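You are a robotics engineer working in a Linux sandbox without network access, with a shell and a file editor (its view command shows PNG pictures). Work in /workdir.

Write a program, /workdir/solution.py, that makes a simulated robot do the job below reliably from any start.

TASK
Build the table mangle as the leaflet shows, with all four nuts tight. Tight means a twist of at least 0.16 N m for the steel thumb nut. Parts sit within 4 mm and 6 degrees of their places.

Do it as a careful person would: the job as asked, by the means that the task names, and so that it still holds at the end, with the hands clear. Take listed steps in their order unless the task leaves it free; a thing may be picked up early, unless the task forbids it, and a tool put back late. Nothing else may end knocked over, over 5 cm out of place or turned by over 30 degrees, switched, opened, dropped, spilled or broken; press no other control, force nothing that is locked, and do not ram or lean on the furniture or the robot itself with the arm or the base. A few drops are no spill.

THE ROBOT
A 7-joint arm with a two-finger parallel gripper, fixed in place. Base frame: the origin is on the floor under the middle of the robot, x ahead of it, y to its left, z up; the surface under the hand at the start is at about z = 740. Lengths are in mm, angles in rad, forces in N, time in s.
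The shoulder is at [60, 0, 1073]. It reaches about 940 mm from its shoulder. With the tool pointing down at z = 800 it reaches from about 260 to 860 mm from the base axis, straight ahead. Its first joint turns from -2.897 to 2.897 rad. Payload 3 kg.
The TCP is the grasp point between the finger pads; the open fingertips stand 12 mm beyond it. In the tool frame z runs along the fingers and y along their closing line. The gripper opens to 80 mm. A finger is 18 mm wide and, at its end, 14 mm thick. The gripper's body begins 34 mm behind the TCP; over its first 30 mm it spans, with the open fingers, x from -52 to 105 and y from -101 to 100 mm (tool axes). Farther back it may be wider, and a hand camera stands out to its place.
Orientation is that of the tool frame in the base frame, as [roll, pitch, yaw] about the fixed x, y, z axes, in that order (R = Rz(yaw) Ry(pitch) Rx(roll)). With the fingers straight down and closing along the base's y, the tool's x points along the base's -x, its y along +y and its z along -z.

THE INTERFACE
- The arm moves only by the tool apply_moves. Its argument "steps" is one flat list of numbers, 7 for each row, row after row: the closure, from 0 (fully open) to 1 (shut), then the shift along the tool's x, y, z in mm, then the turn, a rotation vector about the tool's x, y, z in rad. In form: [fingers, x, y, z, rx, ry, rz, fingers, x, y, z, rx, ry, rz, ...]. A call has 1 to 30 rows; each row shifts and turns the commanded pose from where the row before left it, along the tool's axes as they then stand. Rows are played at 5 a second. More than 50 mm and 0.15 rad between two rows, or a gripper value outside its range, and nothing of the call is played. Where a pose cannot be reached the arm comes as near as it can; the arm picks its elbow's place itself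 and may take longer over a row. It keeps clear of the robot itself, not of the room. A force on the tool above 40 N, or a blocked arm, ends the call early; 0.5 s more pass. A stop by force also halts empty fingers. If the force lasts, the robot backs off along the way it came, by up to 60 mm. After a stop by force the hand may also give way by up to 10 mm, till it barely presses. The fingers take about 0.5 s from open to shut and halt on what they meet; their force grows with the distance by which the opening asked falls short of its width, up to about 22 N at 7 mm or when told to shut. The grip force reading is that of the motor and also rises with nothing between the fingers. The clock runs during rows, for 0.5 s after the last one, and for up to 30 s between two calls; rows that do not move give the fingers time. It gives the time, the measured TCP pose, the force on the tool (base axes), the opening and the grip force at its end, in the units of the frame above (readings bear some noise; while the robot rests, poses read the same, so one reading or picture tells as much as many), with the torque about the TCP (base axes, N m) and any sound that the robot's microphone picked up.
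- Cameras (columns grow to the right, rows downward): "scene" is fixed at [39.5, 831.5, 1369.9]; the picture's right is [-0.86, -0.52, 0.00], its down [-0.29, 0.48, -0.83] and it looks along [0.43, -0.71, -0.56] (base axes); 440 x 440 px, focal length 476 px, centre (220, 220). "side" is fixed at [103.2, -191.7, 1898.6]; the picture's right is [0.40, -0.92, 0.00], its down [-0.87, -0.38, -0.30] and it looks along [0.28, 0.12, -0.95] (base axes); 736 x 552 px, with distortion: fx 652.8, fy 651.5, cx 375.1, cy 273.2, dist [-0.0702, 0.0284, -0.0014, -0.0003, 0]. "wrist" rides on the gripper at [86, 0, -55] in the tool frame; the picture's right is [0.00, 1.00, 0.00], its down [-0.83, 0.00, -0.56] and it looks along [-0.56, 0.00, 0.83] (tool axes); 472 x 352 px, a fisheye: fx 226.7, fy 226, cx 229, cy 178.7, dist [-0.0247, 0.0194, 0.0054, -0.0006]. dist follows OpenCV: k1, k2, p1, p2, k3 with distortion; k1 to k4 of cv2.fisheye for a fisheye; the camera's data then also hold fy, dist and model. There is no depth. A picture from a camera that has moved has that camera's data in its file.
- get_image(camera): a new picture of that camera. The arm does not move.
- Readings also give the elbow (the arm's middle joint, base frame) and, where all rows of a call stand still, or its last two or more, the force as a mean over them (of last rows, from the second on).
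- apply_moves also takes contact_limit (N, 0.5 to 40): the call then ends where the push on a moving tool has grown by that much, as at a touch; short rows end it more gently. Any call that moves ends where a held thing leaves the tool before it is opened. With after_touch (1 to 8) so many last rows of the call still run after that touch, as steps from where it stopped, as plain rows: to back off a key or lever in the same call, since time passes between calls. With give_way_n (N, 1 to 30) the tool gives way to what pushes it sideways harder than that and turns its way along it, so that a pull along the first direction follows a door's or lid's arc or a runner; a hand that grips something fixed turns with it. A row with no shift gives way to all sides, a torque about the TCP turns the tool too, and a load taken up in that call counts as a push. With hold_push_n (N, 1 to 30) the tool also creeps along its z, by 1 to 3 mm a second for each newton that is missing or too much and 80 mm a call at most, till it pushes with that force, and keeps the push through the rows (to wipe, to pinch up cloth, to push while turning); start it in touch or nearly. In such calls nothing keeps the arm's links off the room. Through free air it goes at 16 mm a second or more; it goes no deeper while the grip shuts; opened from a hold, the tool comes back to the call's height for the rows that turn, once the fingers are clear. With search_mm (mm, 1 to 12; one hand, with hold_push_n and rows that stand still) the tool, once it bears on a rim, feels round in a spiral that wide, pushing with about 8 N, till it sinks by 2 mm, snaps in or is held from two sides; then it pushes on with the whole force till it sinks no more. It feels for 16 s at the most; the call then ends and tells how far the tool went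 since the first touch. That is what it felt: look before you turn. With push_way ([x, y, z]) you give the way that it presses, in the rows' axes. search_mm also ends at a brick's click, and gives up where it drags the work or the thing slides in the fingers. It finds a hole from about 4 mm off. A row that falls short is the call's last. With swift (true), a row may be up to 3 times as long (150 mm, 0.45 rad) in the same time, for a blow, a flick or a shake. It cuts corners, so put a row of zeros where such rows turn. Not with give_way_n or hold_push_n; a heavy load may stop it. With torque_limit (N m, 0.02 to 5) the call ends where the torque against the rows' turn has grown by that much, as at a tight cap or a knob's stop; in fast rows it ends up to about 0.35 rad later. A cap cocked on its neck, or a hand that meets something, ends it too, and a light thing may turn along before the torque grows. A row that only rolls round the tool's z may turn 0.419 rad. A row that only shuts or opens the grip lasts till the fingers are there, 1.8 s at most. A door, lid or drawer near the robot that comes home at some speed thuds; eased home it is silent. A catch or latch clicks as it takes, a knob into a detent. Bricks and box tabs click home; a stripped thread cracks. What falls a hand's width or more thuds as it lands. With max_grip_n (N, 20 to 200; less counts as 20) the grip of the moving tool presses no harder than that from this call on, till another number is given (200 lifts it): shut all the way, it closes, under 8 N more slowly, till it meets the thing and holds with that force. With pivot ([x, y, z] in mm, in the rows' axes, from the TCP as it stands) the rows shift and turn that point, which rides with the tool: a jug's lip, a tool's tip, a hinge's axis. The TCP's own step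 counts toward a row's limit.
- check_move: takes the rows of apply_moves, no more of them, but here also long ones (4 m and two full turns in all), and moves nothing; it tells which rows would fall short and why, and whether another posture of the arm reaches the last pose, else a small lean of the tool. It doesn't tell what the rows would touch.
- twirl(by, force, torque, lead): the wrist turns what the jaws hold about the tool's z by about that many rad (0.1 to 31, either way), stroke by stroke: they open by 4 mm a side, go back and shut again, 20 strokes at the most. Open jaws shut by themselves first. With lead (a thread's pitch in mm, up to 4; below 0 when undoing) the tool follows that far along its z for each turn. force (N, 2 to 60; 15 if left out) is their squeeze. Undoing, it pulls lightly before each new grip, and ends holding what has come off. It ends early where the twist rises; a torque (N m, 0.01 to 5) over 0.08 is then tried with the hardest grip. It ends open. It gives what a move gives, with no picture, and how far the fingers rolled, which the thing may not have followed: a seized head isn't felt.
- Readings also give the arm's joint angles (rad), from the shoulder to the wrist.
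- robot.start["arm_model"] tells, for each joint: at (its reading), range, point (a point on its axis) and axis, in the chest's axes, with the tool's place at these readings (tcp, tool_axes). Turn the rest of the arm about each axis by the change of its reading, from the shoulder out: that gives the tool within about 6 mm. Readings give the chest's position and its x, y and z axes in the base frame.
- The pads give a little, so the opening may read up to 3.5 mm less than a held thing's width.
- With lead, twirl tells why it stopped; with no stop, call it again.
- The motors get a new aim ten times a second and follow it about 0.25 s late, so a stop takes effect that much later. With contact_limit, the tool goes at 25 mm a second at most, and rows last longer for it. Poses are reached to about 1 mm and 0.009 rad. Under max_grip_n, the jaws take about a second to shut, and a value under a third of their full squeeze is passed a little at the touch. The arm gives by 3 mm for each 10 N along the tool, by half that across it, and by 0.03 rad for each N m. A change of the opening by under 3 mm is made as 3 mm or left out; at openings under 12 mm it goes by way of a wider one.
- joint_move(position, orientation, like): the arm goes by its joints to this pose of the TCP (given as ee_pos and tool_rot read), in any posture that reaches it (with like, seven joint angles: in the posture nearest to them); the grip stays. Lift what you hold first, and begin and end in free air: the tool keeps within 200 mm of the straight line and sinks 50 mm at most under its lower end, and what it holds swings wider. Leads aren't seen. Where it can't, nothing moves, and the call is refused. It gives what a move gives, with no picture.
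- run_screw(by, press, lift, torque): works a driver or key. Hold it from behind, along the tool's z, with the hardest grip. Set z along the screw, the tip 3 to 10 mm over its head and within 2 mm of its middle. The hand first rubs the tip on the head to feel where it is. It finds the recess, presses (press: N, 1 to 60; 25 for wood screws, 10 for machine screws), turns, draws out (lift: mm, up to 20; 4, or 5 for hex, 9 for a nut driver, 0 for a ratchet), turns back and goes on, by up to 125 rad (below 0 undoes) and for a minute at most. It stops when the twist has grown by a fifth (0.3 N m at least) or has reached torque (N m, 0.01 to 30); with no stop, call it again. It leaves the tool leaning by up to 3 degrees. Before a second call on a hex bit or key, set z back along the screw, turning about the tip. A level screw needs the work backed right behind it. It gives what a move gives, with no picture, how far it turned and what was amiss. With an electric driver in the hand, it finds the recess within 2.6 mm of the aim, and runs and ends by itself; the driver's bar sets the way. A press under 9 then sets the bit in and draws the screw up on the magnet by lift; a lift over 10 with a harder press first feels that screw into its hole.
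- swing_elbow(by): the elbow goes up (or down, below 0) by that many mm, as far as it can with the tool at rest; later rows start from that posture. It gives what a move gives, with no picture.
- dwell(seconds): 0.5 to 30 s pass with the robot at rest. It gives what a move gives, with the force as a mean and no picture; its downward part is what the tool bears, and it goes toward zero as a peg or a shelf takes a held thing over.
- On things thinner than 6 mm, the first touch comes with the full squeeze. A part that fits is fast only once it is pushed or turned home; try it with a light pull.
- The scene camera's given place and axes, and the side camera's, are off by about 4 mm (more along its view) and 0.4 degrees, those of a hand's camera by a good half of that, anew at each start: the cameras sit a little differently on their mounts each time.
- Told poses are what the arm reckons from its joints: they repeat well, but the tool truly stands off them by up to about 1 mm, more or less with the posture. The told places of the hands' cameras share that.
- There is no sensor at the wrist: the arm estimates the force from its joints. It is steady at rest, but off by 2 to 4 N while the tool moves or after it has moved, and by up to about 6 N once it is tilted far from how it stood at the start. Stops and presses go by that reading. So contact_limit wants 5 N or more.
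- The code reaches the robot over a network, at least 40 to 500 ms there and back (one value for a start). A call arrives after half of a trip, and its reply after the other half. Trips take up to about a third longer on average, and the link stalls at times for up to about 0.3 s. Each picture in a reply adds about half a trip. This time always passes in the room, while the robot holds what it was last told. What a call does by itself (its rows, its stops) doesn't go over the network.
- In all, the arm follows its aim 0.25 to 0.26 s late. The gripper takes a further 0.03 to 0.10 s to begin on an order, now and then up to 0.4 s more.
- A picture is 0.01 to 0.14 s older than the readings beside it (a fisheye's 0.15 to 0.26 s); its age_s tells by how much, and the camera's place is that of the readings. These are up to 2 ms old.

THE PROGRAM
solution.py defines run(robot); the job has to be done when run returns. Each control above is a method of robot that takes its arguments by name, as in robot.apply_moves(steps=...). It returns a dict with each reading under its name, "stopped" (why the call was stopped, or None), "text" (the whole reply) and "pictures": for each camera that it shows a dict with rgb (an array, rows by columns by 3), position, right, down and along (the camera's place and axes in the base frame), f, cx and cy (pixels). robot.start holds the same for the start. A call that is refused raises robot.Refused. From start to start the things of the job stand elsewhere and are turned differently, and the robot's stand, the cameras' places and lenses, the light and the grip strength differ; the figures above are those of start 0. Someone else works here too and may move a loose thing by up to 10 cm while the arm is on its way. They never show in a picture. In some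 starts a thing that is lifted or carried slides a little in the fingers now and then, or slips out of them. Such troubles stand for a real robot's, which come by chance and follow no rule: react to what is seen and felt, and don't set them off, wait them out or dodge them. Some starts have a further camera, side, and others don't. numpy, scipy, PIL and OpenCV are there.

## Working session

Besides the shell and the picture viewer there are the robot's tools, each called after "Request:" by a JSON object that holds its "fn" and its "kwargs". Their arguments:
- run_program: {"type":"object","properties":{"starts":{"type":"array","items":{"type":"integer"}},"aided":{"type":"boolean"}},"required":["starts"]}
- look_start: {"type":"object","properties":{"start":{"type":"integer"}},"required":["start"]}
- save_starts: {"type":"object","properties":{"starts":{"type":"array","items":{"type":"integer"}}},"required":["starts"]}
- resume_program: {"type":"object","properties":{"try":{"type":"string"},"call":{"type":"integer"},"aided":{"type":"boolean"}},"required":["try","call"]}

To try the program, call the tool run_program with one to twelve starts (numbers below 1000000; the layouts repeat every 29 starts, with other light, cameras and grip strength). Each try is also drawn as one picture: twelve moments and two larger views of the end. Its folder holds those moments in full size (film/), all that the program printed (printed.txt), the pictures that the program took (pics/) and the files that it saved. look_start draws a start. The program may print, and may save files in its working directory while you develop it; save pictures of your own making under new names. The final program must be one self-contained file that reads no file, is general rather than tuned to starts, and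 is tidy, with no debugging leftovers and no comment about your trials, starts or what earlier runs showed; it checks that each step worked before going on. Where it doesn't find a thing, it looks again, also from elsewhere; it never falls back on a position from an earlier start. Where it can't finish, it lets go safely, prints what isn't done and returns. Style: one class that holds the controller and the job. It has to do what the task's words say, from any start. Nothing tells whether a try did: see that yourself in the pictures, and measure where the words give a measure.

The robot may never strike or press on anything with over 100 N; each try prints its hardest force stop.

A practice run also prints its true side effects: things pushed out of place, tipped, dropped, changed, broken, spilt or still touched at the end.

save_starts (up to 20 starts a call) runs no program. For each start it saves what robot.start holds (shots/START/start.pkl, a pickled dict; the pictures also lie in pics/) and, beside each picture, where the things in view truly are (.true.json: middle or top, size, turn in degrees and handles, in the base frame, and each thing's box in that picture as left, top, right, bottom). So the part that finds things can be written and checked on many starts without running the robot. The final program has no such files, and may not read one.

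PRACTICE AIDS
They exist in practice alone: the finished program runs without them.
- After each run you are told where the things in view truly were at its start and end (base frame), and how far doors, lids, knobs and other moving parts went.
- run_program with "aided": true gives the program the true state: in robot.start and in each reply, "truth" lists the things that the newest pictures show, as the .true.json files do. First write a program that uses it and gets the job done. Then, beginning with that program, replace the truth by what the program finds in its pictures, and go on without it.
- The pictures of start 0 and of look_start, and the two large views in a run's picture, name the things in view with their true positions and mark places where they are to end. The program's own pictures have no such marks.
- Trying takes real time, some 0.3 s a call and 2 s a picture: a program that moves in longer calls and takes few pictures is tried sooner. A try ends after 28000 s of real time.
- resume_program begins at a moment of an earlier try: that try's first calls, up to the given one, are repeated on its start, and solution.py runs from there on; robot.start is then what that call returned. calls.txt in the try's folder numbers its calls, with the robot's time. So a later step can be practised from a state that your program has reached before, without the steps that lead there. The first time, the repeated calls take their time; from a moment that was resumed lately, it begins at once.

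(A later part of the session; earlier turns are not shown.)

```bash
cd /workdir; sed -n 1,370p dev/src/g_job.py
```

```text
# ---------------------------------------------------------------- the job

def is_at(T, place):
    return T is not None and (np.array(gap_between(T, place)) < (3, 4 * DEG)).all()


class Setback(Exception):
    """Something went wrong that a fresh look and another try may mend."""


class MangleBuilder:
    def __init__(self, robot):
        self.robot = robot
        self.bias = np.zeros(3)  # of the tool's told place against the camera's
        self.read(robot.start)
        self.aim = self.tool
        self.closure = max(0.0, 1 - self.opening / 80)
        self.mount = np.eye(4)
        self.base = None
        self.fixed = []  # fixtures, and parts that are built in
        self.loose = []
        self.held = None  # its pose is in the tool's frame
        self.lost = []  # places where something went missing
        self.outline = None  # the stretch of table that the kit was laid out on
        self.left = list(STEPS)
        self.unconfirmed = False  # whether the last of the fixed parts is yet to be seen on its seat

    # ------------------------------------------------------------ moving

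    def read(self, reply):
        self.reply = reply
        self.tool = pose(reply["ee_pos"] - self.bias, Rotation.from_euler("xyz", reply["tool_rot"]).as_matrix())
        self.opening, self.joints = reply["gripper_width"], np.array(reply["joint angles"])

    def rows(self, poses):
        steps = [inv(last) @ T for last, T in zip([self.aim] + poses, poses)]
        return [float(value) for step in steps for value in (self.closure, *step[:3, 3], *rotvec(step[:3, :3]))]

    def play(self, poses, **options):
        """Moves through the poses. Returns False where a touch ends the move; any other stop is a setback."""
        for i in range(0, len(poses), 30):
            start, chunk = self.aim, poses[i:i + 30]
            self.read(self.robot.apply_moves(steps=self.rows(chunk), **options))
            stop = self.reply["stopped"] or next((key for key in self.reply if key.startswith("out of reach")), None)
            log('play', len(chunk), options, stop, self.tool[:3, 3], (self.tool[:3,3]-chunk[-1][:3,3]), self.opening, self.reply['wrist_force'], *[l for l in self.reply['text'].split('\n') if 'heard' in l])
            if stop and "row's line" in stop:
                self.aim = min(line(start, chunk[-1], 0.1), key=lambda T: gap_between(T, self.tool)[0])
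                return False
            if stop:
                self.aim = self.tool
                if "left the tool" in stop:
                    self.lose_hold()
                raise Setback(stop)
            self.aim = chunk[-1]
        return True

    def trim(self):
        """In free air, half of what the arm misses its aim by is taken to be lasting."""
        self.aim = between(self.aim, self.tool, 0.5)

    def go(self, goal, pace, limit=None):
        """Moves straight to a pose, `pace` mm a row. With a limit it returns False at a touch of that force."""
        return self.play(line(self.aim, goal, pace, 0.05) + [goal], **({"contact_limit": limit} if limit else {}))

    def settle(self, goal):
        """Takes the tool to a pose close by and trims off what it misses that pose by."""
        for _ in range(3):
            self.go(goal, 8)
            self.trim()
            distance, angle = gap_between(self.tool, goal)
            if distance < 0.7 and angle < 0.007:
                break

    def open_to(self, opening, **options):
        closure = float(np.clip(1 - opening / 80, 0, 1))
        if abs(closure - self.closure) > 0.01:
            self.closure = closure
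            self.play([self.aim] * 3, **options)

    def obstacles(self, but=None):
        return solids_of([thing for thing in self.fixed + self.loose if thing is not but])

    def mover(self):
        solids = [hand(round(self.opening))]
        return joined(solids + [solids_of([self.held])] if self.held else solids)

    def travel(self, goal):
        """Goes to a pose round all known things. Returns False, short of it, where there is no way."""
        if not self.held and abs(self.joints[2]) > 0.7:
            self.unwind()
        return self.follow_route(goal) or self.unwind() and self.follow_route(goal)

    def unwind(self):
        """The arm's posture creeps from move to move. High over the table, this sets it back in one plane."""
        bearing = to_polar(self.aim)[0]
        home = from_polar((bearing, 470, 1060, np.pi, 0, 0))[0]
        wound = np.abs(self.joints[[2, 4]]).max() > (2.0 if self.held else 0.25)
        if not wound or not (self.follow_route(home) or self.edge_upward()):
            return False
        self.read(self.robot.joint_move(position=(home[:3, 3] + self.bias).tolist(), like=[float(bearing), -0.2, 0, 2.35, 0, 1.0, 0],
                                        orientation=Rotation.from_matrix(home[:3, :3]).as_euler("xyz").tolist()))
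        log('unwound', self.joints, self.tool[:3, 3] - home[:3, 3], self.reply['stopped'])
        self.aim = self.tool
        return True

    def edge_upward(self):
        """With the wrist at the end of its range, rises by whatever steps the arm can make. Returns whether it got high."""
        while self.aim[2, 3] < 1050:
            outward = unit((self.aim[:3, 3] - SHOULDER) * (1, 1, 0))
            goals = [pose(self.aim[:3, 3] + 25 * Z + out * outward, rot(np.cross(outward, Z) * lean * DEG) @ self.aim[:3, :3])
                     for lean in (0, 4, 8, -4, 14) for out in (0, -12, 12)]
            room = room_at(np.array([self.aim] + goals), self.mover(), self.obstacles())
            goal = next((T for T, left in zip(goals, room[1:]) if left >= min(room[0], 12) and self.in_reach([T])), None)
            log('edge', room[0], goal is not None, self.joints)
            if goal is None:
                break
            self.go(goal, 10)
        return self.aim[2, 3] > 990

    def in_reach(self, poses):
        return "would fall short" not in self.robot.check_move(steps=self.rows(poses))

    def follow_route(self, goal):
        route = plan_route(self.aim, goal, self.mover(), self.obstacles(), self.held is not None)
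        if route is None:
            log('no route')
            return False
        poses = paced(self.aim, route, 28 if self.held else 42) + [goal] * 2
        for i in range(0, len(poses), 30):
            if not self.in_reach(poses[i:i + 30]):
                log('would fall short')
                return False
            self.play(poses[i:i + 30])
        self.trim()
        return True

    def withdraw(self):
        """Lifts the hand straight up till it has room, as far as the arm can."""
        poses = np.array([shifted(self.aim, Z * by) for by in np.arange(10, 150, 5.0)])
        room = np.where(spare_reach(poses) > 0, room_at(poses, self.mover(), self.obstacles()), -99)
        with suppress(Setback):
            self.go(poses[np.argmax(np.minimum(room, 16))], 7)

    # ------------------------------------------------------------ seeing

    def look(self):
        picture = self.robot.get_image(camera="wrist")["pictures"]["wrist"]
        tool = camera_pose(picture) @ inv(LENS)
        drift = (self.tool - tool)[:3, 3]
        self.bias, self.tool, self.aim = self.bias + drift, shifted(self.tool, -drift), shifted(self.aim, -drift)
        view = make_view(picture, solids_at(joined([fingers(round(self.opening)), PALM]), tool))
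        view.tool, view.pose = tool, view.told @ self.mount
        return view if self.base is None else sort_colours(view, self.base)

    def look_at(self, point, distance, spin=np.pi):
        """A list of one view of the point, or an empty one where the hand cannot get to see it."""
        self.open_to(80)
        for T in vantages(point, distance, self.obstacles(), spin)[:5]:
            if self.travel(T):
                return [self.look()]
        return []

    def over_base(self, x, y, z, direction, lean=(0, 0)):
        return self.base @ pose((x, y, z), rot(np.multiply((*lean, 0), DEG)) @ pointing_down(direction * DEG))

    def locate_base(self):
        """Finds the base, and from views all round it how the hand's camera sits on its mount."""
        views = [make_view(picture) for name, picture in self.robot.start["pictures"].items() if name in ("scene", "wrist")]
        self.fixed = [Record(kind="base", pose=pose((2000, 0, 0)))]
        for bearing in (None, 0, 0.7, -0.7, 1.4, -1.4):
            if bearing is not None and self.travel(from_polar((bearing, 480, 1075, np.pi, 0, 0))[0]):
                views.append(self.look())
            self.base = find_base(views)
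            if self.base is not None and self.calibrate():
                return
        raise Setback("the base was not found")

    def calibrate(self):
        self.fixed = [Record(kind="base", pose=self.base)]
        if not self.travel(self.over_base(-20, 0, 300, 180)):
            return False
        first = self.look()
        self.base = find_base([first])
        result = self.base is not None and fit(SHAPES["base"], self.base, [first], (8, 8, 0, 0, 0, 0.03), search=10)
        log('base', result)
        if not result or result.score < 0.35:
            return False
        self.base = self.fixed[0].pose = result.pose
        views = []
        for direction, lean in ((180, (0, 18)), (180, (0, -15)), (180, (18, 0)), (180, (-18, 0)), (110, (0, 0)), (180, (0, 0)),
                                (230, (0, 0)), (280, (0, 0)), (330, (0, 0))):
            T = self.over_base(-10, 0, 205, direction, lean)
            if spare_reach(T)[0] > 10 and self.travel(T):
                views.append(self.look())
        result = fit_mount(self.base, self.mount, views)
        log('calibrated', len(views), result.score, result.pose[:3, 3], heading(result.pose) / DEG, result.mount[:3, 3], rotvec(result.mount[:3, :3]) / DEG)
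        if result.score < 0.45:
            return False
        self.base, self.mount = result.pose, result.mount
        self.fixed = [Record(kind="base", pose=self.base)]
        for view in [first] + views:
            view.pose = view.told @ self.mount
            sort_colours(view, self.base)
        leaflet = find_leaflet([first] + views, self.base)
        log('leaflet', leaflet and (leaflet.score, (inv(self.base) @ leaflet.pose)[:3, 3]))
        if leaflet:
            self.fixed.append(Record(kind="leaflet", pose=leaflet.pose))
        return True

    def missing(self, kind):
        return sum(seat.kind == kind for seat in self.left) - sum(thing.kind == kind for thing in self.loose + [self.held] if thing)

    def take_stock(self, views, tumbled=False):
        """Forgets loose parts that the views show to be gone, and adds those that they show anew."""
        for thing in list(self.loose):
            shape, others = SHAPES[thing.kind], [other for other in self.fixed + self.loose if other is not thing]
            near = [view for view in views if np.linalg.norm(view.pose[:3, 3] - thing.pose[:3, 3]) < 380]
            match, sighted = outline_match(shape, thing.pose[None], near, [evidence(view, shape.colour, others) for view in near])
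            if sighted[0] > 0.5 and match[0] < -0.3 and refine(thing.kind, thing.pose, near, others).score < 0.6:
                log('gone', thing.kind, match, sighted)
                self.forget(thing)
        for kind in SHAPES:
            while self.missing(kind) > 0:
                found = [find_part(kind, views, self.fixed + self.loose, aslant) for aslant in (False, True)[:1 + tumbled]]
                best = max(filter(None, found), key=lambda result: result.merit - 0.1 * result.tumbled, default=None)
                if best is None:
                    break
                log('found', kind, '%.2f' % best.merit, best.tumbled, best.pose[:3, 3], best.pose[2, :3])
                self.add_loose(kind, best.pose, best.tumbled)

    def add_loose(self, kind, T, tumbled=False):
        self.loose.append(Record(kind=kind, pose=righted(SHAPES[kind], T), tumbled=tumbled, tried=[], checked=False))
        if kind == "crank roller" and not tumbled and abs(T[2, 3] - TABLE - RACK_HEIGHT) < 4:
            self.fixed = [thing for thing in self.fixed if thing.kind != "rack"] + [Record(kind="rack", pose=self.loose[-1].pose)]

    def forget(self, thing):
        self.loose = [other for other in self.loose if other is not thing]
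        self.lost.append(thing.pose[:3, 3])

    def survey(self, kinds, enough):
        """Looks the table over, from up to three sides, till `enough` holds for what is missing of each kind."""
        for spin, distance in ((180, 320), (300, 270), (90, 270)):
            if all(enough(kind) for kind in kinds):
                return
            views = []
            for x, y in ((-150, 160), (-150, 460), (90, 460), (90, 160), (90, -160), (90, -460), (-150, -460), (-150, -160)):
                views += self.look_at(moved(self.base, (x, y, 0)), distance, spin * DEG)
            self.take_stock(views)

    def take_inventory(self):
        self.survey(SHAPES, lambda kind: not self.missing(kind))
        points = np.concatenate([moved(thing.pose, SHAPES[thing.kind].hull) for thing in self.fixed[:1] + self.loose])
        self.outline = ConvexHull(points[:, :2]).equations

    def search(self, kind):
        """Looks for missing parts of this kind: where things went missing, then all over the table."""
        while self.lost and self.missing(kind):
            point, views = self.lost.pop() * (1, 1, 0) + TABLE * Z, []
            for spin in (180, 270, 90, 360):
                views += self.look_at(point, 260, spin * DEG)
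                if len(views) > 1 and self.missing(kind):
                    self.take_stock(views, tumbled=True)
                if not self.missing(kind):
                    break
        self.survey([kind], lambda kind: any(thing.kind == kind for thing in self.loose))

    # ------------------------------------------------------------ taking and laying down

    def grips(self, thing, choices):
        """The usable ones of a loose part's grips, less those that have failed."""
        grips = usable_grips(choices(SHAPES[thing.kind], thing.pose), self.obstacles(thing))
        return [grip for grip in grips if all(np.dot(gap_between(grip.tool, T), (1, 40)) > 4 for T in thing.tried)]

    def take(self, thing, grip):
        """Comes in over a loose part, looks at it again, grips it and lifts it. Returns False if it cannot get there."""
        shape = SHAPES[thing.kind]
        log('TAKE', thing.kind, (inv(self.base) @ thing.pose)[:3, 3], 'w', grip.width, grip.opening, 'lean %.0f' % np.degrees(np.arccos(min(1, -grip.tool[2, 2]))), 'cost %.1f' % grip.cost)
        thing.tried.append(grip.tool)
        self.open_to(grip.opening)
        if not (self.travel(backed(grip.tool, HOVER)) and self.in_reach(line(self.aim, grip.tool, 10))):
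            return False
        view = self.look()
        self.take_stock([view])
        others = [other for other in self.fixed + self.loose if other is not thing]
        result = refine(thing.kind, thing.pose, [view], others, thing.tumbled)
        log('hover', '%.2f %.2f' % (result.merit, result.score), result.pose[:3, 3] - thing.pose[:3, 3])
        if result.score < 0.4 or all(other is not thing for other in self.loose):
            self.forget(thing)
            raise Setback(f"the {thing.kind} is not where it was")
        tool = result.pose @ inv(thing.pose) @ grip.tool
        thing.pose = result.pose
        if gap_between(tool, grip.tool)[1] > 1:
            thing.tried = []
            raise Setback(f"the {thing.kind} lies another way round")
        room, spare = approach_room(tool[None], grip.opening, solids_of(others))
        if room[0] < 1 or spare[0] < 0:
            raise Setback(f"no room round the {thing.kind}")
        self.settle(backed(tool, 38))
        if not self.go(backed(tool, 5), 4, 12):
            raise Setback(f"the fingers met something at the {thing.kind}")
        self.go(tool, 1.5, 10)
        with suppress(Setback):  # the opening tells whether the grip holds
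            self.open_to(0, max_grip_n=20 if thing.kind == "red buffer" else 200)
        if not -0.3 * grip.width < self.opening - grip.width < 2:
            self.open_to(grip.opening)
            raise Setback(f"the grip missed the {thing.kind}")
        in_hand = inv(self.tool) @ thing.pose
        in_hand[:3, 3] -= Y * (in_hand[1, 3] - (inv(tool) @ thing.pose)[1, 3])
        self.loose = [other for other in self.loose if other is not thing]
        self.held = Record(kind=thing.kind, pose=in_hand, width=self.opening, opening=grip.opening)
        self.go(backed(tool, 30), 8)
        self.check_hold()
        return True

    def lose_hold(self):
        if self.held:
            self.held = None
            self.lost.append(self.tool[:3, 3])

    def check_hold(self):
        if self.held is None or abs(self.opening - self.held.width) > 4:
            self.lose_hold()
            raise Setback("the part slipped out")

    def measure_hold(self, view):
        """Finds from a view how the held part sits in the fingers. It may have slid, most likely downward."""
        self.check_hold()
        shape, start = SHAPES[self.held.kind], view.tool @ self.held.pose
        large = shape.form != "collar"  # one view does not tell how far off a small part is
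        turn = 0.015 if shape.half[0] > 50 else 0.03 * large
        still, slid = (np.array((large * scale, 0.6, scale, 0.004, turn * scale, 0.004)) for scale in (0.7, 4))
        best = fit(shape, start, [view], still, view.tool[:3, :3])
        log('  hold %.2f n%d' % (best.score, best.count), (inv(view.tool) @ best.pose)[:3, 3] - self.held.pose[:3, 3], rotvec((inv(view.tool) @ best.pose)[:3, :3] @ self.held.pose[:3, :3].T) / DEG)
        deepest = FINGERTIP - 2.5 + shape.half[2] * (shape.form != "roller")
        for drop in np.arange(0, max(deepest - self.held.pose[2, 3], 1), 7):
            result = fit(shape, shifted(start, -Z * drop), [view], slid, view.tool[:3, :3], search=16)
            log('  slid %.2f n%d' % (result.score, result.count), (inv(view.tool) @ result.pose)[:3, 3] - self.held.pose[:3, 3], rotvec((inv(view.tool) @ result.pose)[:3, :3] @ self.held.pose[:3, :3].T) / DEG)
            if result.score > best.score + 0.05 and (inv(view.tool) @ result.pose)[2, 3] < deepest:
                best = result
            if best.score > 0.55:
                break
        if best.score < 0.25:
            raise Setback(f"the {self.held.kind} sits badly in the fingers")
        self.held.pose = inv(view.tool) @ best.pose

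    def solids_before(self, kind):
        """All that will stand on the table when the last part of this kind is due."""
        last = max(i for i, seat in enumerate(STEPS) if seat.kind == kind)
        return solids_of(self.fixed + [Record(kind=seat.kind, pose=self.base @ seat.pose) for seat in STEPS[:last]])

    def places(self, kind, in_hand, opening, near, most_turns, but=None):
        """Poses in which a held part can be laid down on a free stretch of table, the nearest first."""
        shape, obstacles = SHAPES[kind], self.obstacles(but)
        spots = moved(self.base, list(itertools.product(range(-210, 240, 20), range(-540, 560, 20), [0])))[:, :2]
        spots = spots[np.arctan2(spots[:, 1], spots[:, 0] - SHOULDER[0]) < MAST_BEARING]
        spots = spots[np.argsort(np.linalg.norm(spots - near[:2], axis=1))]
        later = joined([obstacles, self.solids_before(kind)])
        for lay in ways_to_lay(shape, in_hand)[:2]:
            if lay.turns <= most_turns:
                yield from free_places(shape, lay, in_hand, opening, spots, self.outline, obstacles, later)

    def lay_aside(self):
        """Lays the held part down where it is easy to take up again."""
        kind, shape = self.held.kind, SHAPES[self.held.kind]
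        for T in itertools.islice(self.places(kind, self.held.pose, self.held.opening, self.tool[:3, 3], 2), 0, 45, 3):
            tool = T @ inv(self.held.pose)
            if self.travel(shifted(tool, Z * 25)):
                break
```

```bash
cd /workdir; sed -n 371,730p dev/src/g_job.py
```

```text
        else:
            raise Setback(f"no place to lay the {kind}")
        log('LAY', kind, (inv(self.base) @ T)[:3, 3], T[2, :3])
        self.settle(shifted(tool, Z * 12))
        self.go(tool, 1.5, 10)
        self.check_hold()
        self.let_go()
        if abs(T[2, 2]) > 0.995:
            self.add_loose(kind, pose((*T[:2, 3], 0), rot(Z * heading(T))) @ shape.rests[-(shape.form == "roller")])
        else:
            self.lost.append(T[:3, 3])
        self.go(backed(tool, HOVER), 10)

    def let_go(self, gap=None):
        opening = self.held.opening if gap is None else 2 * SHAPES[self.held.kind].half[1] + 2 * gap
        self.held = None
        self.open_to(opening)

    def move_aside(self, thing):
        """Turns a loose part nearer upright, or else moves it to a better place. Returns False if no grip serves."""
        shape = SHAPES[thing.kind]
        options = [(grip, ways_to_lay(shape, inv(grip.tool) @ thing.pose)) for grip in self.grips(thing, other_grips)]
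        options = sorted([(grip, lays[0]) for grip, lays in options if lays], key=lambda pair: pair[0].cost + pair[1].cost)
        for turns in range(turns_to_upright(shape, thing.pose) + 1):
            placeless = 0
            for grip in [grip for grip, lay in options if lay.turns == turns][:80]:
                places = self.places(thing.kind, inv(grip.tool) @ thing.pose, grip.opening, thing.pose[:3, 3], turns, thing)
                if next(places, None) is None:
                    placeless += 1
                elif self.take(thing, grip):
                    self.lay_aside()
                    return True
                if placeless > 4:
                    break
        return False

    def clear_the_way(self):
        """Moves loose parts away from the base if the growing mangle would shut them in."""
        for thing in [thing for thing in self.loose if not thing.checked]:
            shape, later = SHAPES[thing.kind], self.solids_before(thing.kind)
            thing.checked = (bool(usable_grips(building_grips(shape, thing.pose), later, 5))
                             or any(grip.cost < 7 for grip in usable_grips(other_grips(shape, thing.pose), later, 5)))
            if not thing.checked and any(other is thing for other in self.loose):
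                log('CLEAR', thing.kind)
                self.move_aside(thing)

    def in_the_way(self, thing):
        """The loose parts that hinder that grip on a part which the fewest of them hinder."""
        shape, others = SHAPES[thing.kind], [other for other in self.loose if other is not thing]
        grips = usable_grips(building_grips(shape, thing.pose) + other_grips(shape, thing.pose), solids_of(self.fixed))
        hindering = [[other for other in others if approach_room(grip.tool[None], grip.opening, solids_of([other]))[0][0] < 3]
                     for grip in grips[:12]]
        return min(filter(None, hindering), key=len, default=[])

    def fetch(self, kind):
        """Takes up a part of this kind with a grip that is fit for building."""
        for _ in range(6):
            if self.missing(kind):
                self.search(kind)
            things = [thing for thing in self.loose if thing.kind == kind]
            if not things:
                raise Setback(f"no {kind} was found")
            options = [(thing, grip) for thing in things for grip in self.grips(thing, building_grips)]
            if any(self.take(*option) for option in sorted(options, key=lambda option: option[1].cost)):
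                return
            if not (any(self.move_aside(thing) for thing in things)
                    or any(self.move_aside(other) for thing in things for other in self.in_the_way(thing))):
                break
        for thing in things:
            self.forget(thing)
        raise Setback(f"the {kind} cannot be taken up")

    # ------------------------------------------------------------ building

    def aim_at(self, seat, height):
        """Brings the held part this high over its seat and looks. Returns the tool's pose for the part on its seat."""
        shape = SHAPES[self.held.kind]
        self.held.pose = righted(shape, self.held.pose, -Z)
        place = inv(self.base) @ seat_for(shape, self.base @ seat.pose, self.held.pose)
        goal = shifted(self.base @ place @ inv(self.held.pose), Z * height)
        if gap_between(self.aim, goal)[0] > 15 and not self.travel(goal):
            raise Setback(f"no way to the base with the {seat.kind}")
        view = self.look()
        self.measure_hold(view)
        others = solids_of(self.fixed[1:] + [Record(kind=seat.kind, pose=view.tool @ self.held.pose)])
        result = fit(SHAPES["base"], self.base, [view], (0.7, 0.7, 0.3, 0, 0, 0.002), others=others)
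        log('  base %.2f n%d' % (result.score, result.count), (result.pose @ place)[:3, 3] - (self.base @ place)[:3, 3])
        return (result.pose if result.score > 0.4 else self.base) @ place @ inv(self.held.pose)

    def let_go_height(self, goal):
        """How far over the goal the hand has to stop, lest its opened fingers touch the mangle."""
        heights = np.arange(0, 40, 1.0)
        opening = round(2 * SHAPES[self.held.kind].half[1] + 7)
        room = clearance(fingers(opening), [shifted(goal, Z * height) for height in heights], solids_of(self.fixed))
        return heights[room < 0.5].max(initial=-1) + 1

    def held_bottom(self):
        """The height of the held part's underside over the table."""
        return (self.tool @ self.held.pose)[2, 3] - SHAPES[self.held.kind].half[2] - TABLE

    def feel_round(self):
        """Presses lightly and feels round in a spiral till the held part sinks in."""
        self.read(self.robot.apply_moves(steps=self.rows([self.aim] * 3), hold_push_n=8, search_mm=4))
        log('  feel', self.reply['stopped'], self.tool[:3, 3] - self.aim[:3, 3], self.reply.get('the tool went since the first touch'))
        self.aim = self.tool
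        self.check_hold()

    def feel_past(self, edge):
        """Returns whether feeling round takes the held part past an edge at this height."""
        self.feel_round()
        return self.held_bottom() < edge - 4

    def thread(self, seat):
        """Brings the held part down over the tips of its rods. Returns the tool's pose for the part on its seat."""
        entry = ROD_TOP - seat.pose[2, 3] + SHAPES[seat.kind].half[2]
        for _ in range(3):
            goal = self.aim_at(seat, entry + 18)
            self.settle(shifted(goal, Z * (entry + 3)))
            if self.go(shifted(goal, Z * (entry - 6)), 1, 8):
                return goal
            self.check_hold()
            if self.feel_past(ROD_TOP):
                return pose((*self.tool[:2, 3], goal[2, 3]), goal[:3, :3])
            self.go(shifted(goal, Z * (entry + 18)), 4)
        raise Setback(f"the {seat.kind} does not go on its rods")

    def put_on_rods(self, seat):
        goal = self.thread(seat)
        height = max(self.let_go_height(goal), TABLE + ROD_TOP - ROD_ROOM - goal[2, 3])
        log('  let go at', height)
        if not self.go(shifted(goal, Z * height), 2.5, 12) and self.held_bottom() > ROD_LEDGE - 4 and self.feel_past(ROD_LEDGE):
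            self.go(pose((*self.tool[:2, 3], goal[2, 3] + height), goal[:3, :3]), 2.5, 12)
        self.check_hold()
        self.let_go(3.5)

    def lower_between_rods(self, seat):
        entry = ROD_TOP + 18 - seat.pose[2, 3] + SHAPES[seat.kind].half[2]
        goal = self.aim_at(seat, entry)
        self.settle(shifted(goal, Z * entry))
        if not self.go(shifted(goal, Z * 33), 3, 12):
            raise Setback(f"the {seat.kind} met something above its seat")

    def lay_pan(self, seat):
        """Presses the pan down between its guides, and lets go once no corner of it rides on one."""
        self.lower_between_rods(seat)
        shift = np.zeros(3)
        for _ in range(5):
            goal = shifted(self.aim_at(seat, 33), shift)
            self.settle(shifted(goal, Z * 30))
            self.go(shifted(goal, Z * (self.let_go_height(goal) - 1)), 1.5, 10)
            if self.held_bottom() > PLATE + 5:
                self.feel_round()
                self.go(shifted(self.aim, -2 * Z), 1, 10)
            self.measure_hold(self.look())
            T = self.tool @ self.held.pose
            log('  laid pan', self.tool[:3, 3] - goal[:3, 3], self.held_bottom() - PLATE, T[2, :2] / DEG)
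            if self.held_bottom() + np.abs(T[2, :2]) @ SHAPES[seat.kind].half[:2] < PLATE + 4:
                return self.let_go(3.5)
            shift -= T[:3, 0] * np.clip(50 * T[2, 0], -1.7, 1.7)  # away from the end that is higher
            self.go(shifted(goal, Z * 33), 4)
        raise Setback("the drip pan does not sink into its seat")

    def lay_roller(self, seat):
        """Lowers a roller's axle into the notches of its bearings."""
        self.lower_between_rods(seat)
        for attempt in range(3):
            goal = self.aim_at(seat, 33)
            height = self.let_go_height(goal)
            low_enough = goal[2, 3] + height + 7
            self.settle(shifted(goal, Z * 30))
            self.go(shifted(goal, Z * height), 1.5, 10)
            log('  laid at', height, self.tool[:3, 3] - goal[:3, 3])
            if attempt and self.tool[2, 3] > low_enough:
                self.feel_round()
            if self.tool[2, 3] < low_enough:
                self.check_hold()
                return self.let_go(3.5)
            self.go(shifted(goal, Z * 33), 4)
        raise Setback(f"the {seat.kind} does not sink into its notches")

    def screw_on(self, seat):
        goal = self.thread(seat)
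        self.go(shifted(goal, Z * (THREAD_LENGTH - 1)), 0.7, 8)
        self.check_hold()
        self.held = None
        self.tighten()
        log('  nut height', self.tool[2, 3] - goal[2, 3])

    def tighten(self):
        """Turns the nut between the fingers down till it is tight."""
        for torque in NUT_TORQUES:
            self.read(self.robot.twirl(by=22, force=15, torque=torque, lead=NUT_PITCH))
            log('twirl', self.reply['stopped'], self.tool[:3, 3], self.opening, [l for l in self.reply['text'].split('\n') if 'rolled' in l or 'heard' in l])
            self.aim, self.closure = self.tool, 1 - self.opening / 80
            if "torque asked for" in (self.reply["stopped"] or ""):
                return
        raise Setback("the nut does not come tight")

    def hook_on(self, seat):
        """Hooks the board on its pegs aslant, as the roller leaves no room for a finger behind it."""
        goal = self.aim_at(seat, 125)
        pivot = self.base @ pose((PEG_X, 0, PEG_TOP))
        board = inv(pivot) @ shifted(goal @ self.held.pose, Z * (PEG_TOP - seat.pose[2, 3] + SHAPES[seat.kind].half[2]))
        held = self.held

        def aslant(*steps):
            """Tool poses from the board's slant in degrees and its place in front of and over the pegs."""
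            return [pivot @ pose((-out, 0, up), rot(-Y * slant * DEG)) @ board @ inv(held.pose) for slant, out, up in steps]

        if not self.play(paced(self.aim, aslant((0, 22, 90), (0, 22, 28), (24, 4, 10)), 4, 0.05), contact_limit=12):
            raise Setback("the board met something above its pegs")
        self.measure_hold(self.look())
        self.settle(*aslant((24, 3, 7)))
        way = aslant((24, 0, 2), (24, 0, 0), (23, 0, -1.5), (22, 0, -3), (20, 0, -4), (18, 0, -5))
        self.play(paced(self.aim, way, 1, 0.02), contact_limit=12)
        self.check_hold()
        self.let_go(2)
        self.go(backed(self.aim, 16), 4)
        way = paced(self.aim, aslant((0, 22, 28), (0, 22, 60)), 4, 0.05)
        if self.in_reach(way[:30]):
            self.play(way)

    # ------------------------------------------------------------ checking

    def inspect(self, seat):
        """Looks at a seat, from up to three sides. Returns the pose of the part on it or above it, or None."""
        shape, place = SHAPES[seat.kind], self.base @ seat.pose
        x, y, z = seat.pose[:3, 3]
        others, views, found = solids_of(self.fixed[:-1]), [], None
        free = shape.form in ("pan", "roller")
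        spread = (1 + free, 1 + 2 * free, 3, 0.03 * (shape.half[0] > 50), 0.03 + 0.1 * (shape.form == "board"), 0.015 * free)
        rises = np.arange(0, 25 if shape.half[0] > 50 else ROD_TOP - z + shape.half[2] + 5, 6)
        starts = [place @ pose((slip, 0, rise)) for rise in rises for slip in (0, -4, 4, -8, 8, -13, 13)[:1 + 6 * free]]
        self.open_to(80)
        for stand in ((min(x, 0) - 55, 0.4 * y, 235, 180), (x, y + 50, 235, 90), (x, y - 50, 235, 270)):
            if self.travel(self.over_base(*stand)):
                views.append(self.look())
                fits = [fit(shape, start, views, spread, self.base[:3, :3], others) for start in starts]
                best = max(fits, key=lambda result: result.score + 0.05 * (result is fits[0]))
                log('  seat %.2f first %.2f rest %.2f' % (best.score, fits[0].score, max(f.score for f in fits[2:])), 'n%d' % best.count, (inv(self.base) @ best.pose)[:3, 3] - seat.pose[:3, 3], '%.1f deg' % (gap_between(best.pose, place)[1] / DEG), 'match %.1f' % outline_match(shape, best.pose[None], views, [evidence(view, shape.colour, self.fixed[:-1]) for view in views])[0][0])
                found = best.pose if best.score > 0.45 else None
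                if is_at(found, place):
                    break
        if not views:
            raise Setback("no way to look at the mangle")
        return found

    def come_down(self, point, opening, limit):
        """Lowers the empty hand, between the rods if need be, to a point of the base's frame or to a touch."""
        self.open_to(opening)
        above = self.over_base(*point[:2], max(point[2], ROD_TOP) + 30, 180)
        if not self.travel(above):
            raise Setback("no way to the mangle")
        self.settle(above)
        return self.go(self.over_base(*point, 180), 2.5, limit)

    def press_down(self, seat):
        """Nudges a part that has caught on its rods or pegs down to its seat."""
        shape = SHAPES[seat.kind]
        self.come_down(seat.pose[:3, 3] + (-9 * (shape.form == "board"), 0, shape.half[2] + FINGERTIP), 13, 15)
        self.withdraw()

    def tighten_at(self, T):
        """Grips the nut at T and turns it tight."""
        if not self.come_down(moved(inv(self.base), T[:3, 3]) + SHAPES["thumb nut"].grip + Z, 36, 10):
            raise Setback("the fingers met something at a nut")
        self.tighten()
        self.withdraw()

    def confirm(self, seat):
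        """Makes sure that the part that was last let go is on its seat, or else counts it as loose again."""
        shape, place = SHAPES[seat.kind], self.base @ seat.pose
        self.withdraw()
        for _ in range(4):
            T = self.inspect(seat)
            if is_at(T, place):
                return
            if T is None or shape.form in ("pan", "roller"):
                break
            if seat.kind == "thumb nut":
                self.tighten_at(T)
            else:
                self.press_down(seat)
        self.fixed.pop()
        self.unconfirmed = False
        if T is None:
            self.lost.append(place[:3, 3])
        else:
            self.add_loose(seat.kind, shifted(T, Z * max(0, place[2, 3] - T[2, 3])), True)
        raise Setback(f"the {seat.kind} is not on its seat")

    # ------------------------------------------------------------ the whole job

    def install(self, seat):
        self.clear_the_way()
        self.fetch(seat.kind)
        ways = {"pan": self.lay_pan, "roller": self.lay_roller, "board": self.hook_on}
        way = self.screw_on if seat.kind == "thumb nut" else ways.get(SHAPES[seat.kind].form, self.put_on_rods)
        try:
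            way(seat)
        except Setback:  # a part that slips out right over its seat may well have come to rest on it
            log('setback in install')
            if self.held or np.linalg.norm((self.tool - self.base @ seat.pose)[:2, 3]) > 65:
                raise
        self.fixed.append(Record(kind=seat.kind, pose=self.base @ seat.pose))
        self.unconfirmed = True

    def build(self, seat):
        if not self.unconfirmed:
            self.install(seat)
        self.confirm(seat)
        self.unconfirmed = False
        self.left.pop(0)

    def recover(self):
        """Backs off, and lays down what the hand still holds."""
        self.withdraw()
        if self.held:
            self.lay_aside()

    def persist(self, action, *details):
        """Does an action, and after a setback tries it again, several times."""
        for attempt in range(10):
            try:
                if attempt:
                    self.recover()
                return action(*details)
            except (Setback, self.robot.Refused) as setback:
                log('SETBACK', setback)
                trouble = setback
        raise Setback(trouble)

    def run(self):
        try:
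            self.persist(self.locate_base)
            self.persist(self.take_inventory)
            for seat in STEPS:
                log('STEP', len(STEPS) - len(self.left), seat.kind, 'clock', self.reply['clock'])
                if seat.kind == "feed board":  # each nut may have eased its neighbour
                    for nut in [thing for thing in self.fixed if thing.kind == "thumb nut"]:
                        self.persist(self.tighten_at, nut.pose)
                self.persist(self.build, seat)
            log('Done')
        except Setback as setback:
            print(f"Gave up: {setback}.")
            print("Not built in:", ", ".join(seat.kind for seat in self.left))
        with suppress(Setback, self.robot.Refused):
            self.recover()
            self.travel(self.over_base(-120, 0, 300, 180))


def run(robot):
    MangleBuilder(robot).run()
```

```bash
cd /workdir; cat dev/t63.py; echo ------; cat dev/t64.py; echo -----; cat dev/exp.py; echo ----; cat dev/x_a.py; echo ----; cat dev/dbg.py; echo ---; cat dev/build.py; cat dev/tail.py; cat dev/lg.sh
```

```text
from dbg import *
import re,dbg
sh=SHAPES['thumb nut']
for run,sets in (('029_start331',([81,84],[81,84,87],[81,84,87,92],[126,129],[129,132],[132,137],[95],[98],[101],[106],[111])),):
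    for idx in sets:
        V=[at(run,c) for c in idx]; st=V[0][1]; V=[v for v,_ in V]
        known=[t for t in st.fixed+st.loose if np.linalg.norm(t.pose[:2,3]-(353,-140))>15]
        t0=time.time(); R=[find_part('thumb nut',V,known,a) for a in (False,True)]
        print(idx,*['%.2f %.2f %s %s'%(r.merit,r.score,r.pose[:3,3],r.pose[:3,2]) if r else None for r in R],'%.1fs'%(time.time()-t0),sep=' | ')
for run in sorted(os.path.basename(p) for p in glob.glob('/workdir/runs/024_*')):
    txt=open('/workdir/runs/%s/log.txt'%run).read().split('\n'); out=[]
    for l in txt:
        if 'TAKE' in l: kind='nut' in l
        m=re.match(r'\[(\d+)\] hover (\S+) (\S+)',l)
        if m and kind and float(m.group(3))>.4:
            v,st=at(run,int(m.group(1))); nut=min([t for t in st.loose if t.kind=='thumb nut'],key=lambda t:np.linalg.norm((inv(v.tool)@t.pose)[:2,3]))
            o=solids_of([t for t in st.fixed+st.loose if t is not nut]); sp=(3,3,.5,0,0,.2)
            a=fit(sh,nut.pose,[v],sp,others=o,search=5); b=fit(sh,a.pose@sh.lookalikes[0],[v],sp,others=o)
            out.append('%s>%.2f/%.2f(%.0f)'%(m.group(3),a.score,b.score,a.count*(a.score-.35)+2-b.count*(b.score-.35)))
    print(run[-3:],*out); dbg._REC.clear()
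------
from dbg import *
sh=SHAPES['thumb nut']; run='029_start331'; ims=[]
for idx,P,a in (([81,84,87,92,95,98,101,106],(352.73,-137.86,752.85),.05),([126,129,132,137,143,146,149,154],(354.2,-141.3,752.85),0)):
    T=pose(P,rot(Z*a)@rot(-X*np.pi/2))
    for c in idx:
        v,st=at(run,c); known=[t for t in st.fixed+st.loose if np.linalg.norm(t.pose[:2,3]-(353,-140))>15]
        e=evidence(v,'steel',known); r=refine('thumb nut',T,[v],known)
        print(c,'merit %.2f score %.2f n %d'%(r.merit,r.score,r.count),outline_match(sh,T[None],[v],[e]))
        p=project(v,np.array(P)).astype(int); x,y=np.clip(p-40,0,(392,272))
        im=bgr(v); im[e>0]=im[e>0]*.6+np.array((0,0,100))
        ims.append(cv2.resize(im[y:y+80,x:x+80],None,fx=4,fy=4,interpolation=cv2.INTER_NEAREST))
cv2.imwrite('/workdir/view/a.png',np.vstack([np.hstack(ims[i:i+4]) for i in range(0,len(ims),4)]))
-----
"python dev/exp.py RUN CALL experiment.py : solution.py that goes on from the state at the first picture after CALL"
from dbg import *
import base64, zlib
run,call,path=sys.argv[1],int(sys.argv[2]),sys.argv[3]
L=rec(run); st=vars(after(run,call if len(sys.argv)<5 else int(sys.argv[4])-1))
if 'outline' not in st:
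    full=max((pickle.loads(r['state']) for n,k,r in L[:120] if n=='get_image'),key=lambda s:len(s['loose']))
    st['outline']=ConvexHull(np.concatenate([moved(t.pose,SHAPES[t.kind].hull) for t in full['fixed'][:1]+full['loose']])[:,:2]).equations
st['done']=sum(t.kind not in('base','leaflet','rack') for t in st['fixed'])
st['closure']=next(k['steps'][-7] for n,k,r in L[call::-1] if n=='apply_moves')
st.pop('opening'); st.pop('left',None)
blob=base64.b64encode(zlib.compress(pickle.dumps(st))).decode()
src=open('/workdir/dev/core.py').read()+open('/workdir/dev/tail.py').read().replace('try: rec.job.run()','try: restore(rec.job); experiment(rec.job)')
src+='''
def restore(j):
    import base64, zlib
    st=pickle.loads(zlib.decompress(base64.b64decode(%r)))
    j.left=list(STEPS[st.pop('done'):]); vars(j).update(st)
    j.read(j.robot.dwell(seconds=0.5)); j.aim=j.tool; j.look()
def truth(j,name):
    r=j.robot.get_image(camera='wrist')
    return [(moved(inv(j.base),t['centre']).round(1),t.get('tilt'),round(t['yaw']-heading(j.base)/DEG,1)) for t in r.get('truth',[]) if t['name']==name]
def go_on(j,n=99):
    for seat in list(j.left)[:n]:
        log('STEP', len(STEPS) - len(j.left), seat.kind, 'clock', j.reply['clock']); j.persist(j.build,seat)
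    log('Done')
'''%blob+open(path).read()
open('/workdir/solution.py','w').write(src)
----
def experiment(j):
    sh=SHAPES['thumb nut']
    nuts=[t for t in j.loose if t.kind=='thumb nut']
    thing=min(nuts,key=lambda t:abs(np.linalg.norm((t.pose[:3,3]-SHOULDER)[:2])-480))
    n=len(j.loose); real=refine; j.take_stock=lambda *a,**k:None
    for k in range(2):
        j.lost=[]
        globals()['turns_to_upright']=lambda s,T: 0 if -T[2,2]>.75 else 1 if T[2,2]<.75 else 2
        globals()['onward_grips']=lambda s,T: other_grips(s,T)[:60]
        if k: globals()['refine']=lambda kind,T,*a: Record(pose=T,merit=1,score=1)
        h={}; lg=j.let_go
        def let_go(gap=None): h['T']=j.tool@j.held.pose; lg(gap)
        j.let_go=let_go
        log('moved',j.move_aside(thing)); j.let_go=lg
        T=h['T']; p=T[:3,3]*(1,1,0)+TABLE*Z; log('laid',T[:3,3],T[:3,2])
        views=[]; j.loose=j.loose[:n-1]
        for spin in (180,270,90,360): views+=j.look_at(p,260,spin*DEG)
        for spin in (180,270,90,360): views+=j.look_at(p,150,spin*DEG)
        if k==0:
            ax=unit(T[:3,2]*(1,1,0)); x=np.cross(Z,ax); P=pose(p+12.85*Z,np.c_[x,np.cross(ax,x),ax])
            r=real('thumb nut',P,views,j.fixed+j.loose,False); log('refined',r.merit,r.score,r.pose[:3,3],r.pose[:3,2])
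            j.loose.append(Record(kind='thumb nut',pose=r.pose,tumbled=False,tried=[],checked=False)); thing=j.loose[-1]
----
import sys,pickle,glob,json,time; sys.path.insert(0,'/workdir/dev')
import os; os.system('python /workdir/dev/build.py')
from core import *
import core
from mont import mont
np.set_printoptions(suppress=True, precision=2, linewidth=180)
NOM=pose((86,0,-55),np.array([[0,1,0],[-.8266,0,-.5628],[-.5628,0,.8266]]).T)
def hand_of(tool,w): return solids_at(joined([fingers(round(w)),PALM]),tool)
def wview(pic,w=80):
    v=make_view(pic); v.tool=v.told@inv(NOM); v.hand=hand_of(v.tool,w); return v
def draw(view,items,k=3,crop=None,others=None):
    im=cv2.resize(np.clip(view.rgb,0,255).astype(np.uint8)[...,::-1],None,fx=k,fy=k,interpolation=cv2.INTER_CUBIC); allp=[]
    for shape,T in items:
        s=visible_edges(shape,T,view,others)
        if not len(s.points): continue
        off,st=nearest_edges(s,1.5); allp.append(s.pixels)
        for p,o,g in zip(s.pixels,off,st):
            cv2.circle(im,tuple(np.rint(((p+.5)*k-.5)*8).astype(int)),8,(0,255,0) if g>.3 and abs(o)<.8 else (255,0,255),-1,cv2.LINE_AA,3)
    if crop and allp:
        c=(np.concatenate(allp).min(0)+np.concatenate(allp).max(0))/2; x,y=np.clip(c-crop/2,0,np.array(view.rgb.shape[1::-1])-crop).astype(int)*k
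        im=im[y:y+crop*k,x:x+crop*k]
    return im
def tpose(t):
    n=t['name']; yaw=t['yaw']+(0 if n in('drip pan','feed board') else 90)
    T=pose(t['centre'],rot(Z*yaw*DEG))
    return T@pose((-22,0,0)) if n=='crank roller' else T
def six(T): return np.r_[T[:3,3],rotvec(T[:3,:3])/DEG]
import truth as TR
def load(run):
    "views (with truth) of a recorded run"
    log=pickle.load(open(run+'/rec.pkl','rb')); V=[]; w=80
    for name,kw,r in log:
        w=r.get('gripper_width',w)
        if name=='get_image' and kw['camera']=='wrist':
            v=wview(r['pictures']['wrist'],w); v.truth=r.get('truth'); V.append(v)
    return log,V
def true_base(s):
    o,a,R=TR.frame(s); return pose((*o,740),rot(Z*a))
def dims(make,p0,items,iters=3,prior=1.0):
    "items: list of (views, T, spread, others); joint linear solve for dims with per-item pose free"
    p=np.array(p0,float)
    for it in range(iters):
        sh=make(p); alts=[make(p+0.02*e) for e in np.eye(len(p))]; H=np.eye(len(p))/prior**2; g=(p0-p)/prior**2; sc=[]
        for item in items:
            views,T,spread,others=item
            r=fit(sh,T,views,spread,others=others); T=item[1]=r.pose; sc.append(r.score); Js=[];Ks=[];os_=[];ws=[]
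            for v in views:
                s=visible_edges(sh,T,v,others)
                if len(s.points)<5: continue
                off,st=nearest_edges(s,2.0); J=[]
                for a in alts:
                    q=visible_edges(a,T,v,others)
                    i=np.linalg.norm(s.points[:,None]-q.points,axis=2).argmin(1); d=((q.pixels[i]-s.pixels)*s.normal).sum(1)/0.02
                    J.append(np.where(np.abs(d)<8,d,0))
                K=[((project(v,moved(pose(T[:3,3]+e[:3],rot(e[3:])@T[:3,:3]),s.points))-s.pixels)*s.normal).sum(1)/0.01 for e in np.diag(spread)*0.01]
                Js.append(np.array(J).T); Ks.append(np.array(K).T); os_.append(off); ws.append(s.weight*st/(1+(off/1.0)**2)**2)
            if not Js: continue
            J,K,o,w=map(np.concatenate,(Js,Ks,os_,ws)); A=np.linalg.inv(K.T*w@K+np.eye(6)); B=J.T*w@K
            H+=J.T*w@J-B@A@B.T; g+=J.T@(w*o)-B@A@(K.T@(w*o))
        p=p+np.linalg.solve(H,g); print(p,'score %.3f'%np.mean(sc))
    return p
def calibrated():
    "all survey runs, calibrated: list of (start, views, base pose, log)"
    out=[]
    for r in sorted(glob.glob('/workdir/runs/016*'))+['/workdir/runs/015_start201']:
        s=int(r.split('start')[1]); log,V=load(r); B=true_base(s)
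        f=fit(SHAPES['base'],B,[v for v in V[:16] if np.linalg.norm(v.tool[:2,3]-B[:2,3])<140],(3,3,.5,0,0,.01),search=6,mount=np.eye(4))
        for v in V: v.pose=v.told@f.mount
        out.append((s,V,f.pose,log))
    return out
def paint(v):
    im=np.zeros(v.rgb.shape,np.uint8); im[v.open]=(255,0,255)
    for n,c in [('table',(140,120,100)),('paper',(255,255,255)),('cream',(150,220,240)),('black',(50,50,50)),('yellow',(0,160,255)),('green',(0,130,0)),('blue',(255,60,0)),('red',(0,0,255))]: im[v.colours[n]]=c
    return im
def bgr(v): return np.clip(v.rgb,0,255).astype(np.uint8)[...,::-1].copy()
_REC={}
def rec(run):
    if run not in _REC: _REC[run]=pickle.load(open('/workdir/runs/%s/rec.pkl'%run,'rb'))
    return _REC[run]
def at(run,call,colours=True):
    "the view of a recorded get_image call and the job's state then"
    name,kw,r=rec(run)[call]; assert name=='get_image',name
    st=Record(**pickle.loads(r['state'])); pic=r['pictures']['wrist']; tool=camera_pose(pic)@inv(LENS)
    v=make_view(pic,solids_at(joined([fingers(round(st.opening)),PALM]),tool)); v.tool,v.pose=tool,v.told@st.mount; v.truth=r.get('truth')
    if colours and st.base is not None: sort_colours(v,st.base)
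    return v,st
def after(run,call):
    "the state at the next picture"
    L=rec(run); return Record(**pickle.loads(next(r for n,k,r in L[call+1:] if n=='get_image')['state']))
---
"python dev/build.py [dev]: concatenates dev/src into dev/core.py (and solution.py with final / dev)"
import glob,sys
src=''.join(open(f).read() for f in sorted(glob.glob('/workdir/dev/src/*.py')))
open('/workdir/dev/core.py','w').write(src+'\ndef log(*a): pass\n')
if 'final' in sys.argv:
    import re
    open('/workdir/solution.py','w').write(''.join(l for l in src.splitlines(True) if not re.search(r'(^|[ :])log\(',l)))
if 'dev' in sys.argv: open('/workdir/solution.py','w').write(src+open('/workdir/dev/tail.py').read())


# ---- dev recorder
import pickle, traceback, time
np.set_printoptions(suppress=True, precision=1, linewidth=200)
CALLS=[0]
def log(*a): print('[%d]'%CALLS[0],*a,flush=True)
class Recorder:
    def __init__(s, robot):
        s.robot=robot; s.start=robot.start; s.Refused=robot.Refused; s.log=[('start',{},robot.start)]; s.job=None
    def __getattr__(s, name):
        def call(**kw):
            r=getattr(s.robot,name)(**kw); CALLS[0]+=1
            if name=='get_image' and s.job is not None:
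                j=s.job; r['state']=pickle.dumps({k:getattr(j,k) for k in ('mount','base','fixed','loose','held','opening','outline','lost','unconfirmed')})
            s.log.append((name,kw,r)); return r
        return call
def run(robot):
    rec=Recorder(robot); t0=time.time()
    import contextlib
    try:
        with open('log.txt','w') as f, contextlib.redirect_stdout(f):
            rec.job=MangleBuilder(rec)
            try: rec.job.run()
            except Exception: traceback.print_exc(file=f)
    finally: pickle.dump(rec.log,open('rec.pkl','wb'))
    L=open('log.txt').read().split('\n')
    print('calls',CALLS[0],'real %.0f cpu %.0f'%(time.time()-t0,time.process_time()),*[l[:110] for l in L if l.startswith(('Gave','Not b','Trace')) or 'Done' in l or 'Error' in l],sep=' | ')
#!/bin/bash
# lg.sh run from to [all]: log lines between two call numbers
awk -v a=${2:-0} -v b=${3:-99999} '{n=substr($1,2)+0} ($1~/^\[/&&n>=a&&n<=b)||$1~/^(Gave|Not|Trace|File|[A-Za-z]*Error)/' runs/$1/log.txt | { if [ -z "$4" ]; then grep -v "play [0-9]* {[^}]*} None [^h]*$"; else cat; fi; } | sed -e "s/stopped in row/row/; s/the force on the tool changed by as much as was asked; the commanded pose now lies on the row's line, as far along as the tool got/TOUCH/; s/; the commanded pose is now the measured one//; s/(the readings are from after the stop)//; s/{'contact_limit': \([0-9]*\)}/L\1/; s/  */ /g; s/\[ /[/g" | cut -c1-170
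```

```bash
cd /workdir; python dev/t64.py
```

```text
81 merit 0.69 score 0.57 n 41 (array([0.6]), array([0.92]))
84 merit 0.76 score 0.67 n 51 (array([0.53]), array([0.86]))
87 merit 0.58 score 0.67 n 49 (array([0.12]), array([0.99]))
92 merit 0.68 score 0.56 n 52 (array([0.57]), array([0.97]))
95 merit 0.69 score 0.55 n 62 (array([0.43]), array([0.98]))
98 merit 0.66 score 0.64 n 64 (array([0.27]), array([1.]))
101 merit 0.69 score 0.67 n 64 (array([0.23]), array([0.98]))
106 merit 0.56 score 0.68 n 62 (array([0.12]), array([0.93]))
126 merit 0.67 score 0.65 n 48 (array([0.73]), array([0.95]))
129 merit 0.47 score 0.56 n 51 (array([0.58]), array([0.92]))
132 merit 0.85 score 0.68 n 52 (array([0.57]), array([0.99]))
137 merit 0.68 score 0.63 n 48 (array([0.77]), array([1.]))
143 merit 0.66 score 0.57 n 62 (array([0.53]), array([0.96]))
146 merit 0.68 score 0.68 n 64 (array([0.28]), array([1.]))
149 merit 0.57 score 0.65 n 63 (array([0.14]), array([0.99]))
154 merit 0.47 score 0.71 n 61 (array([-0.19]), array([1.]))
```

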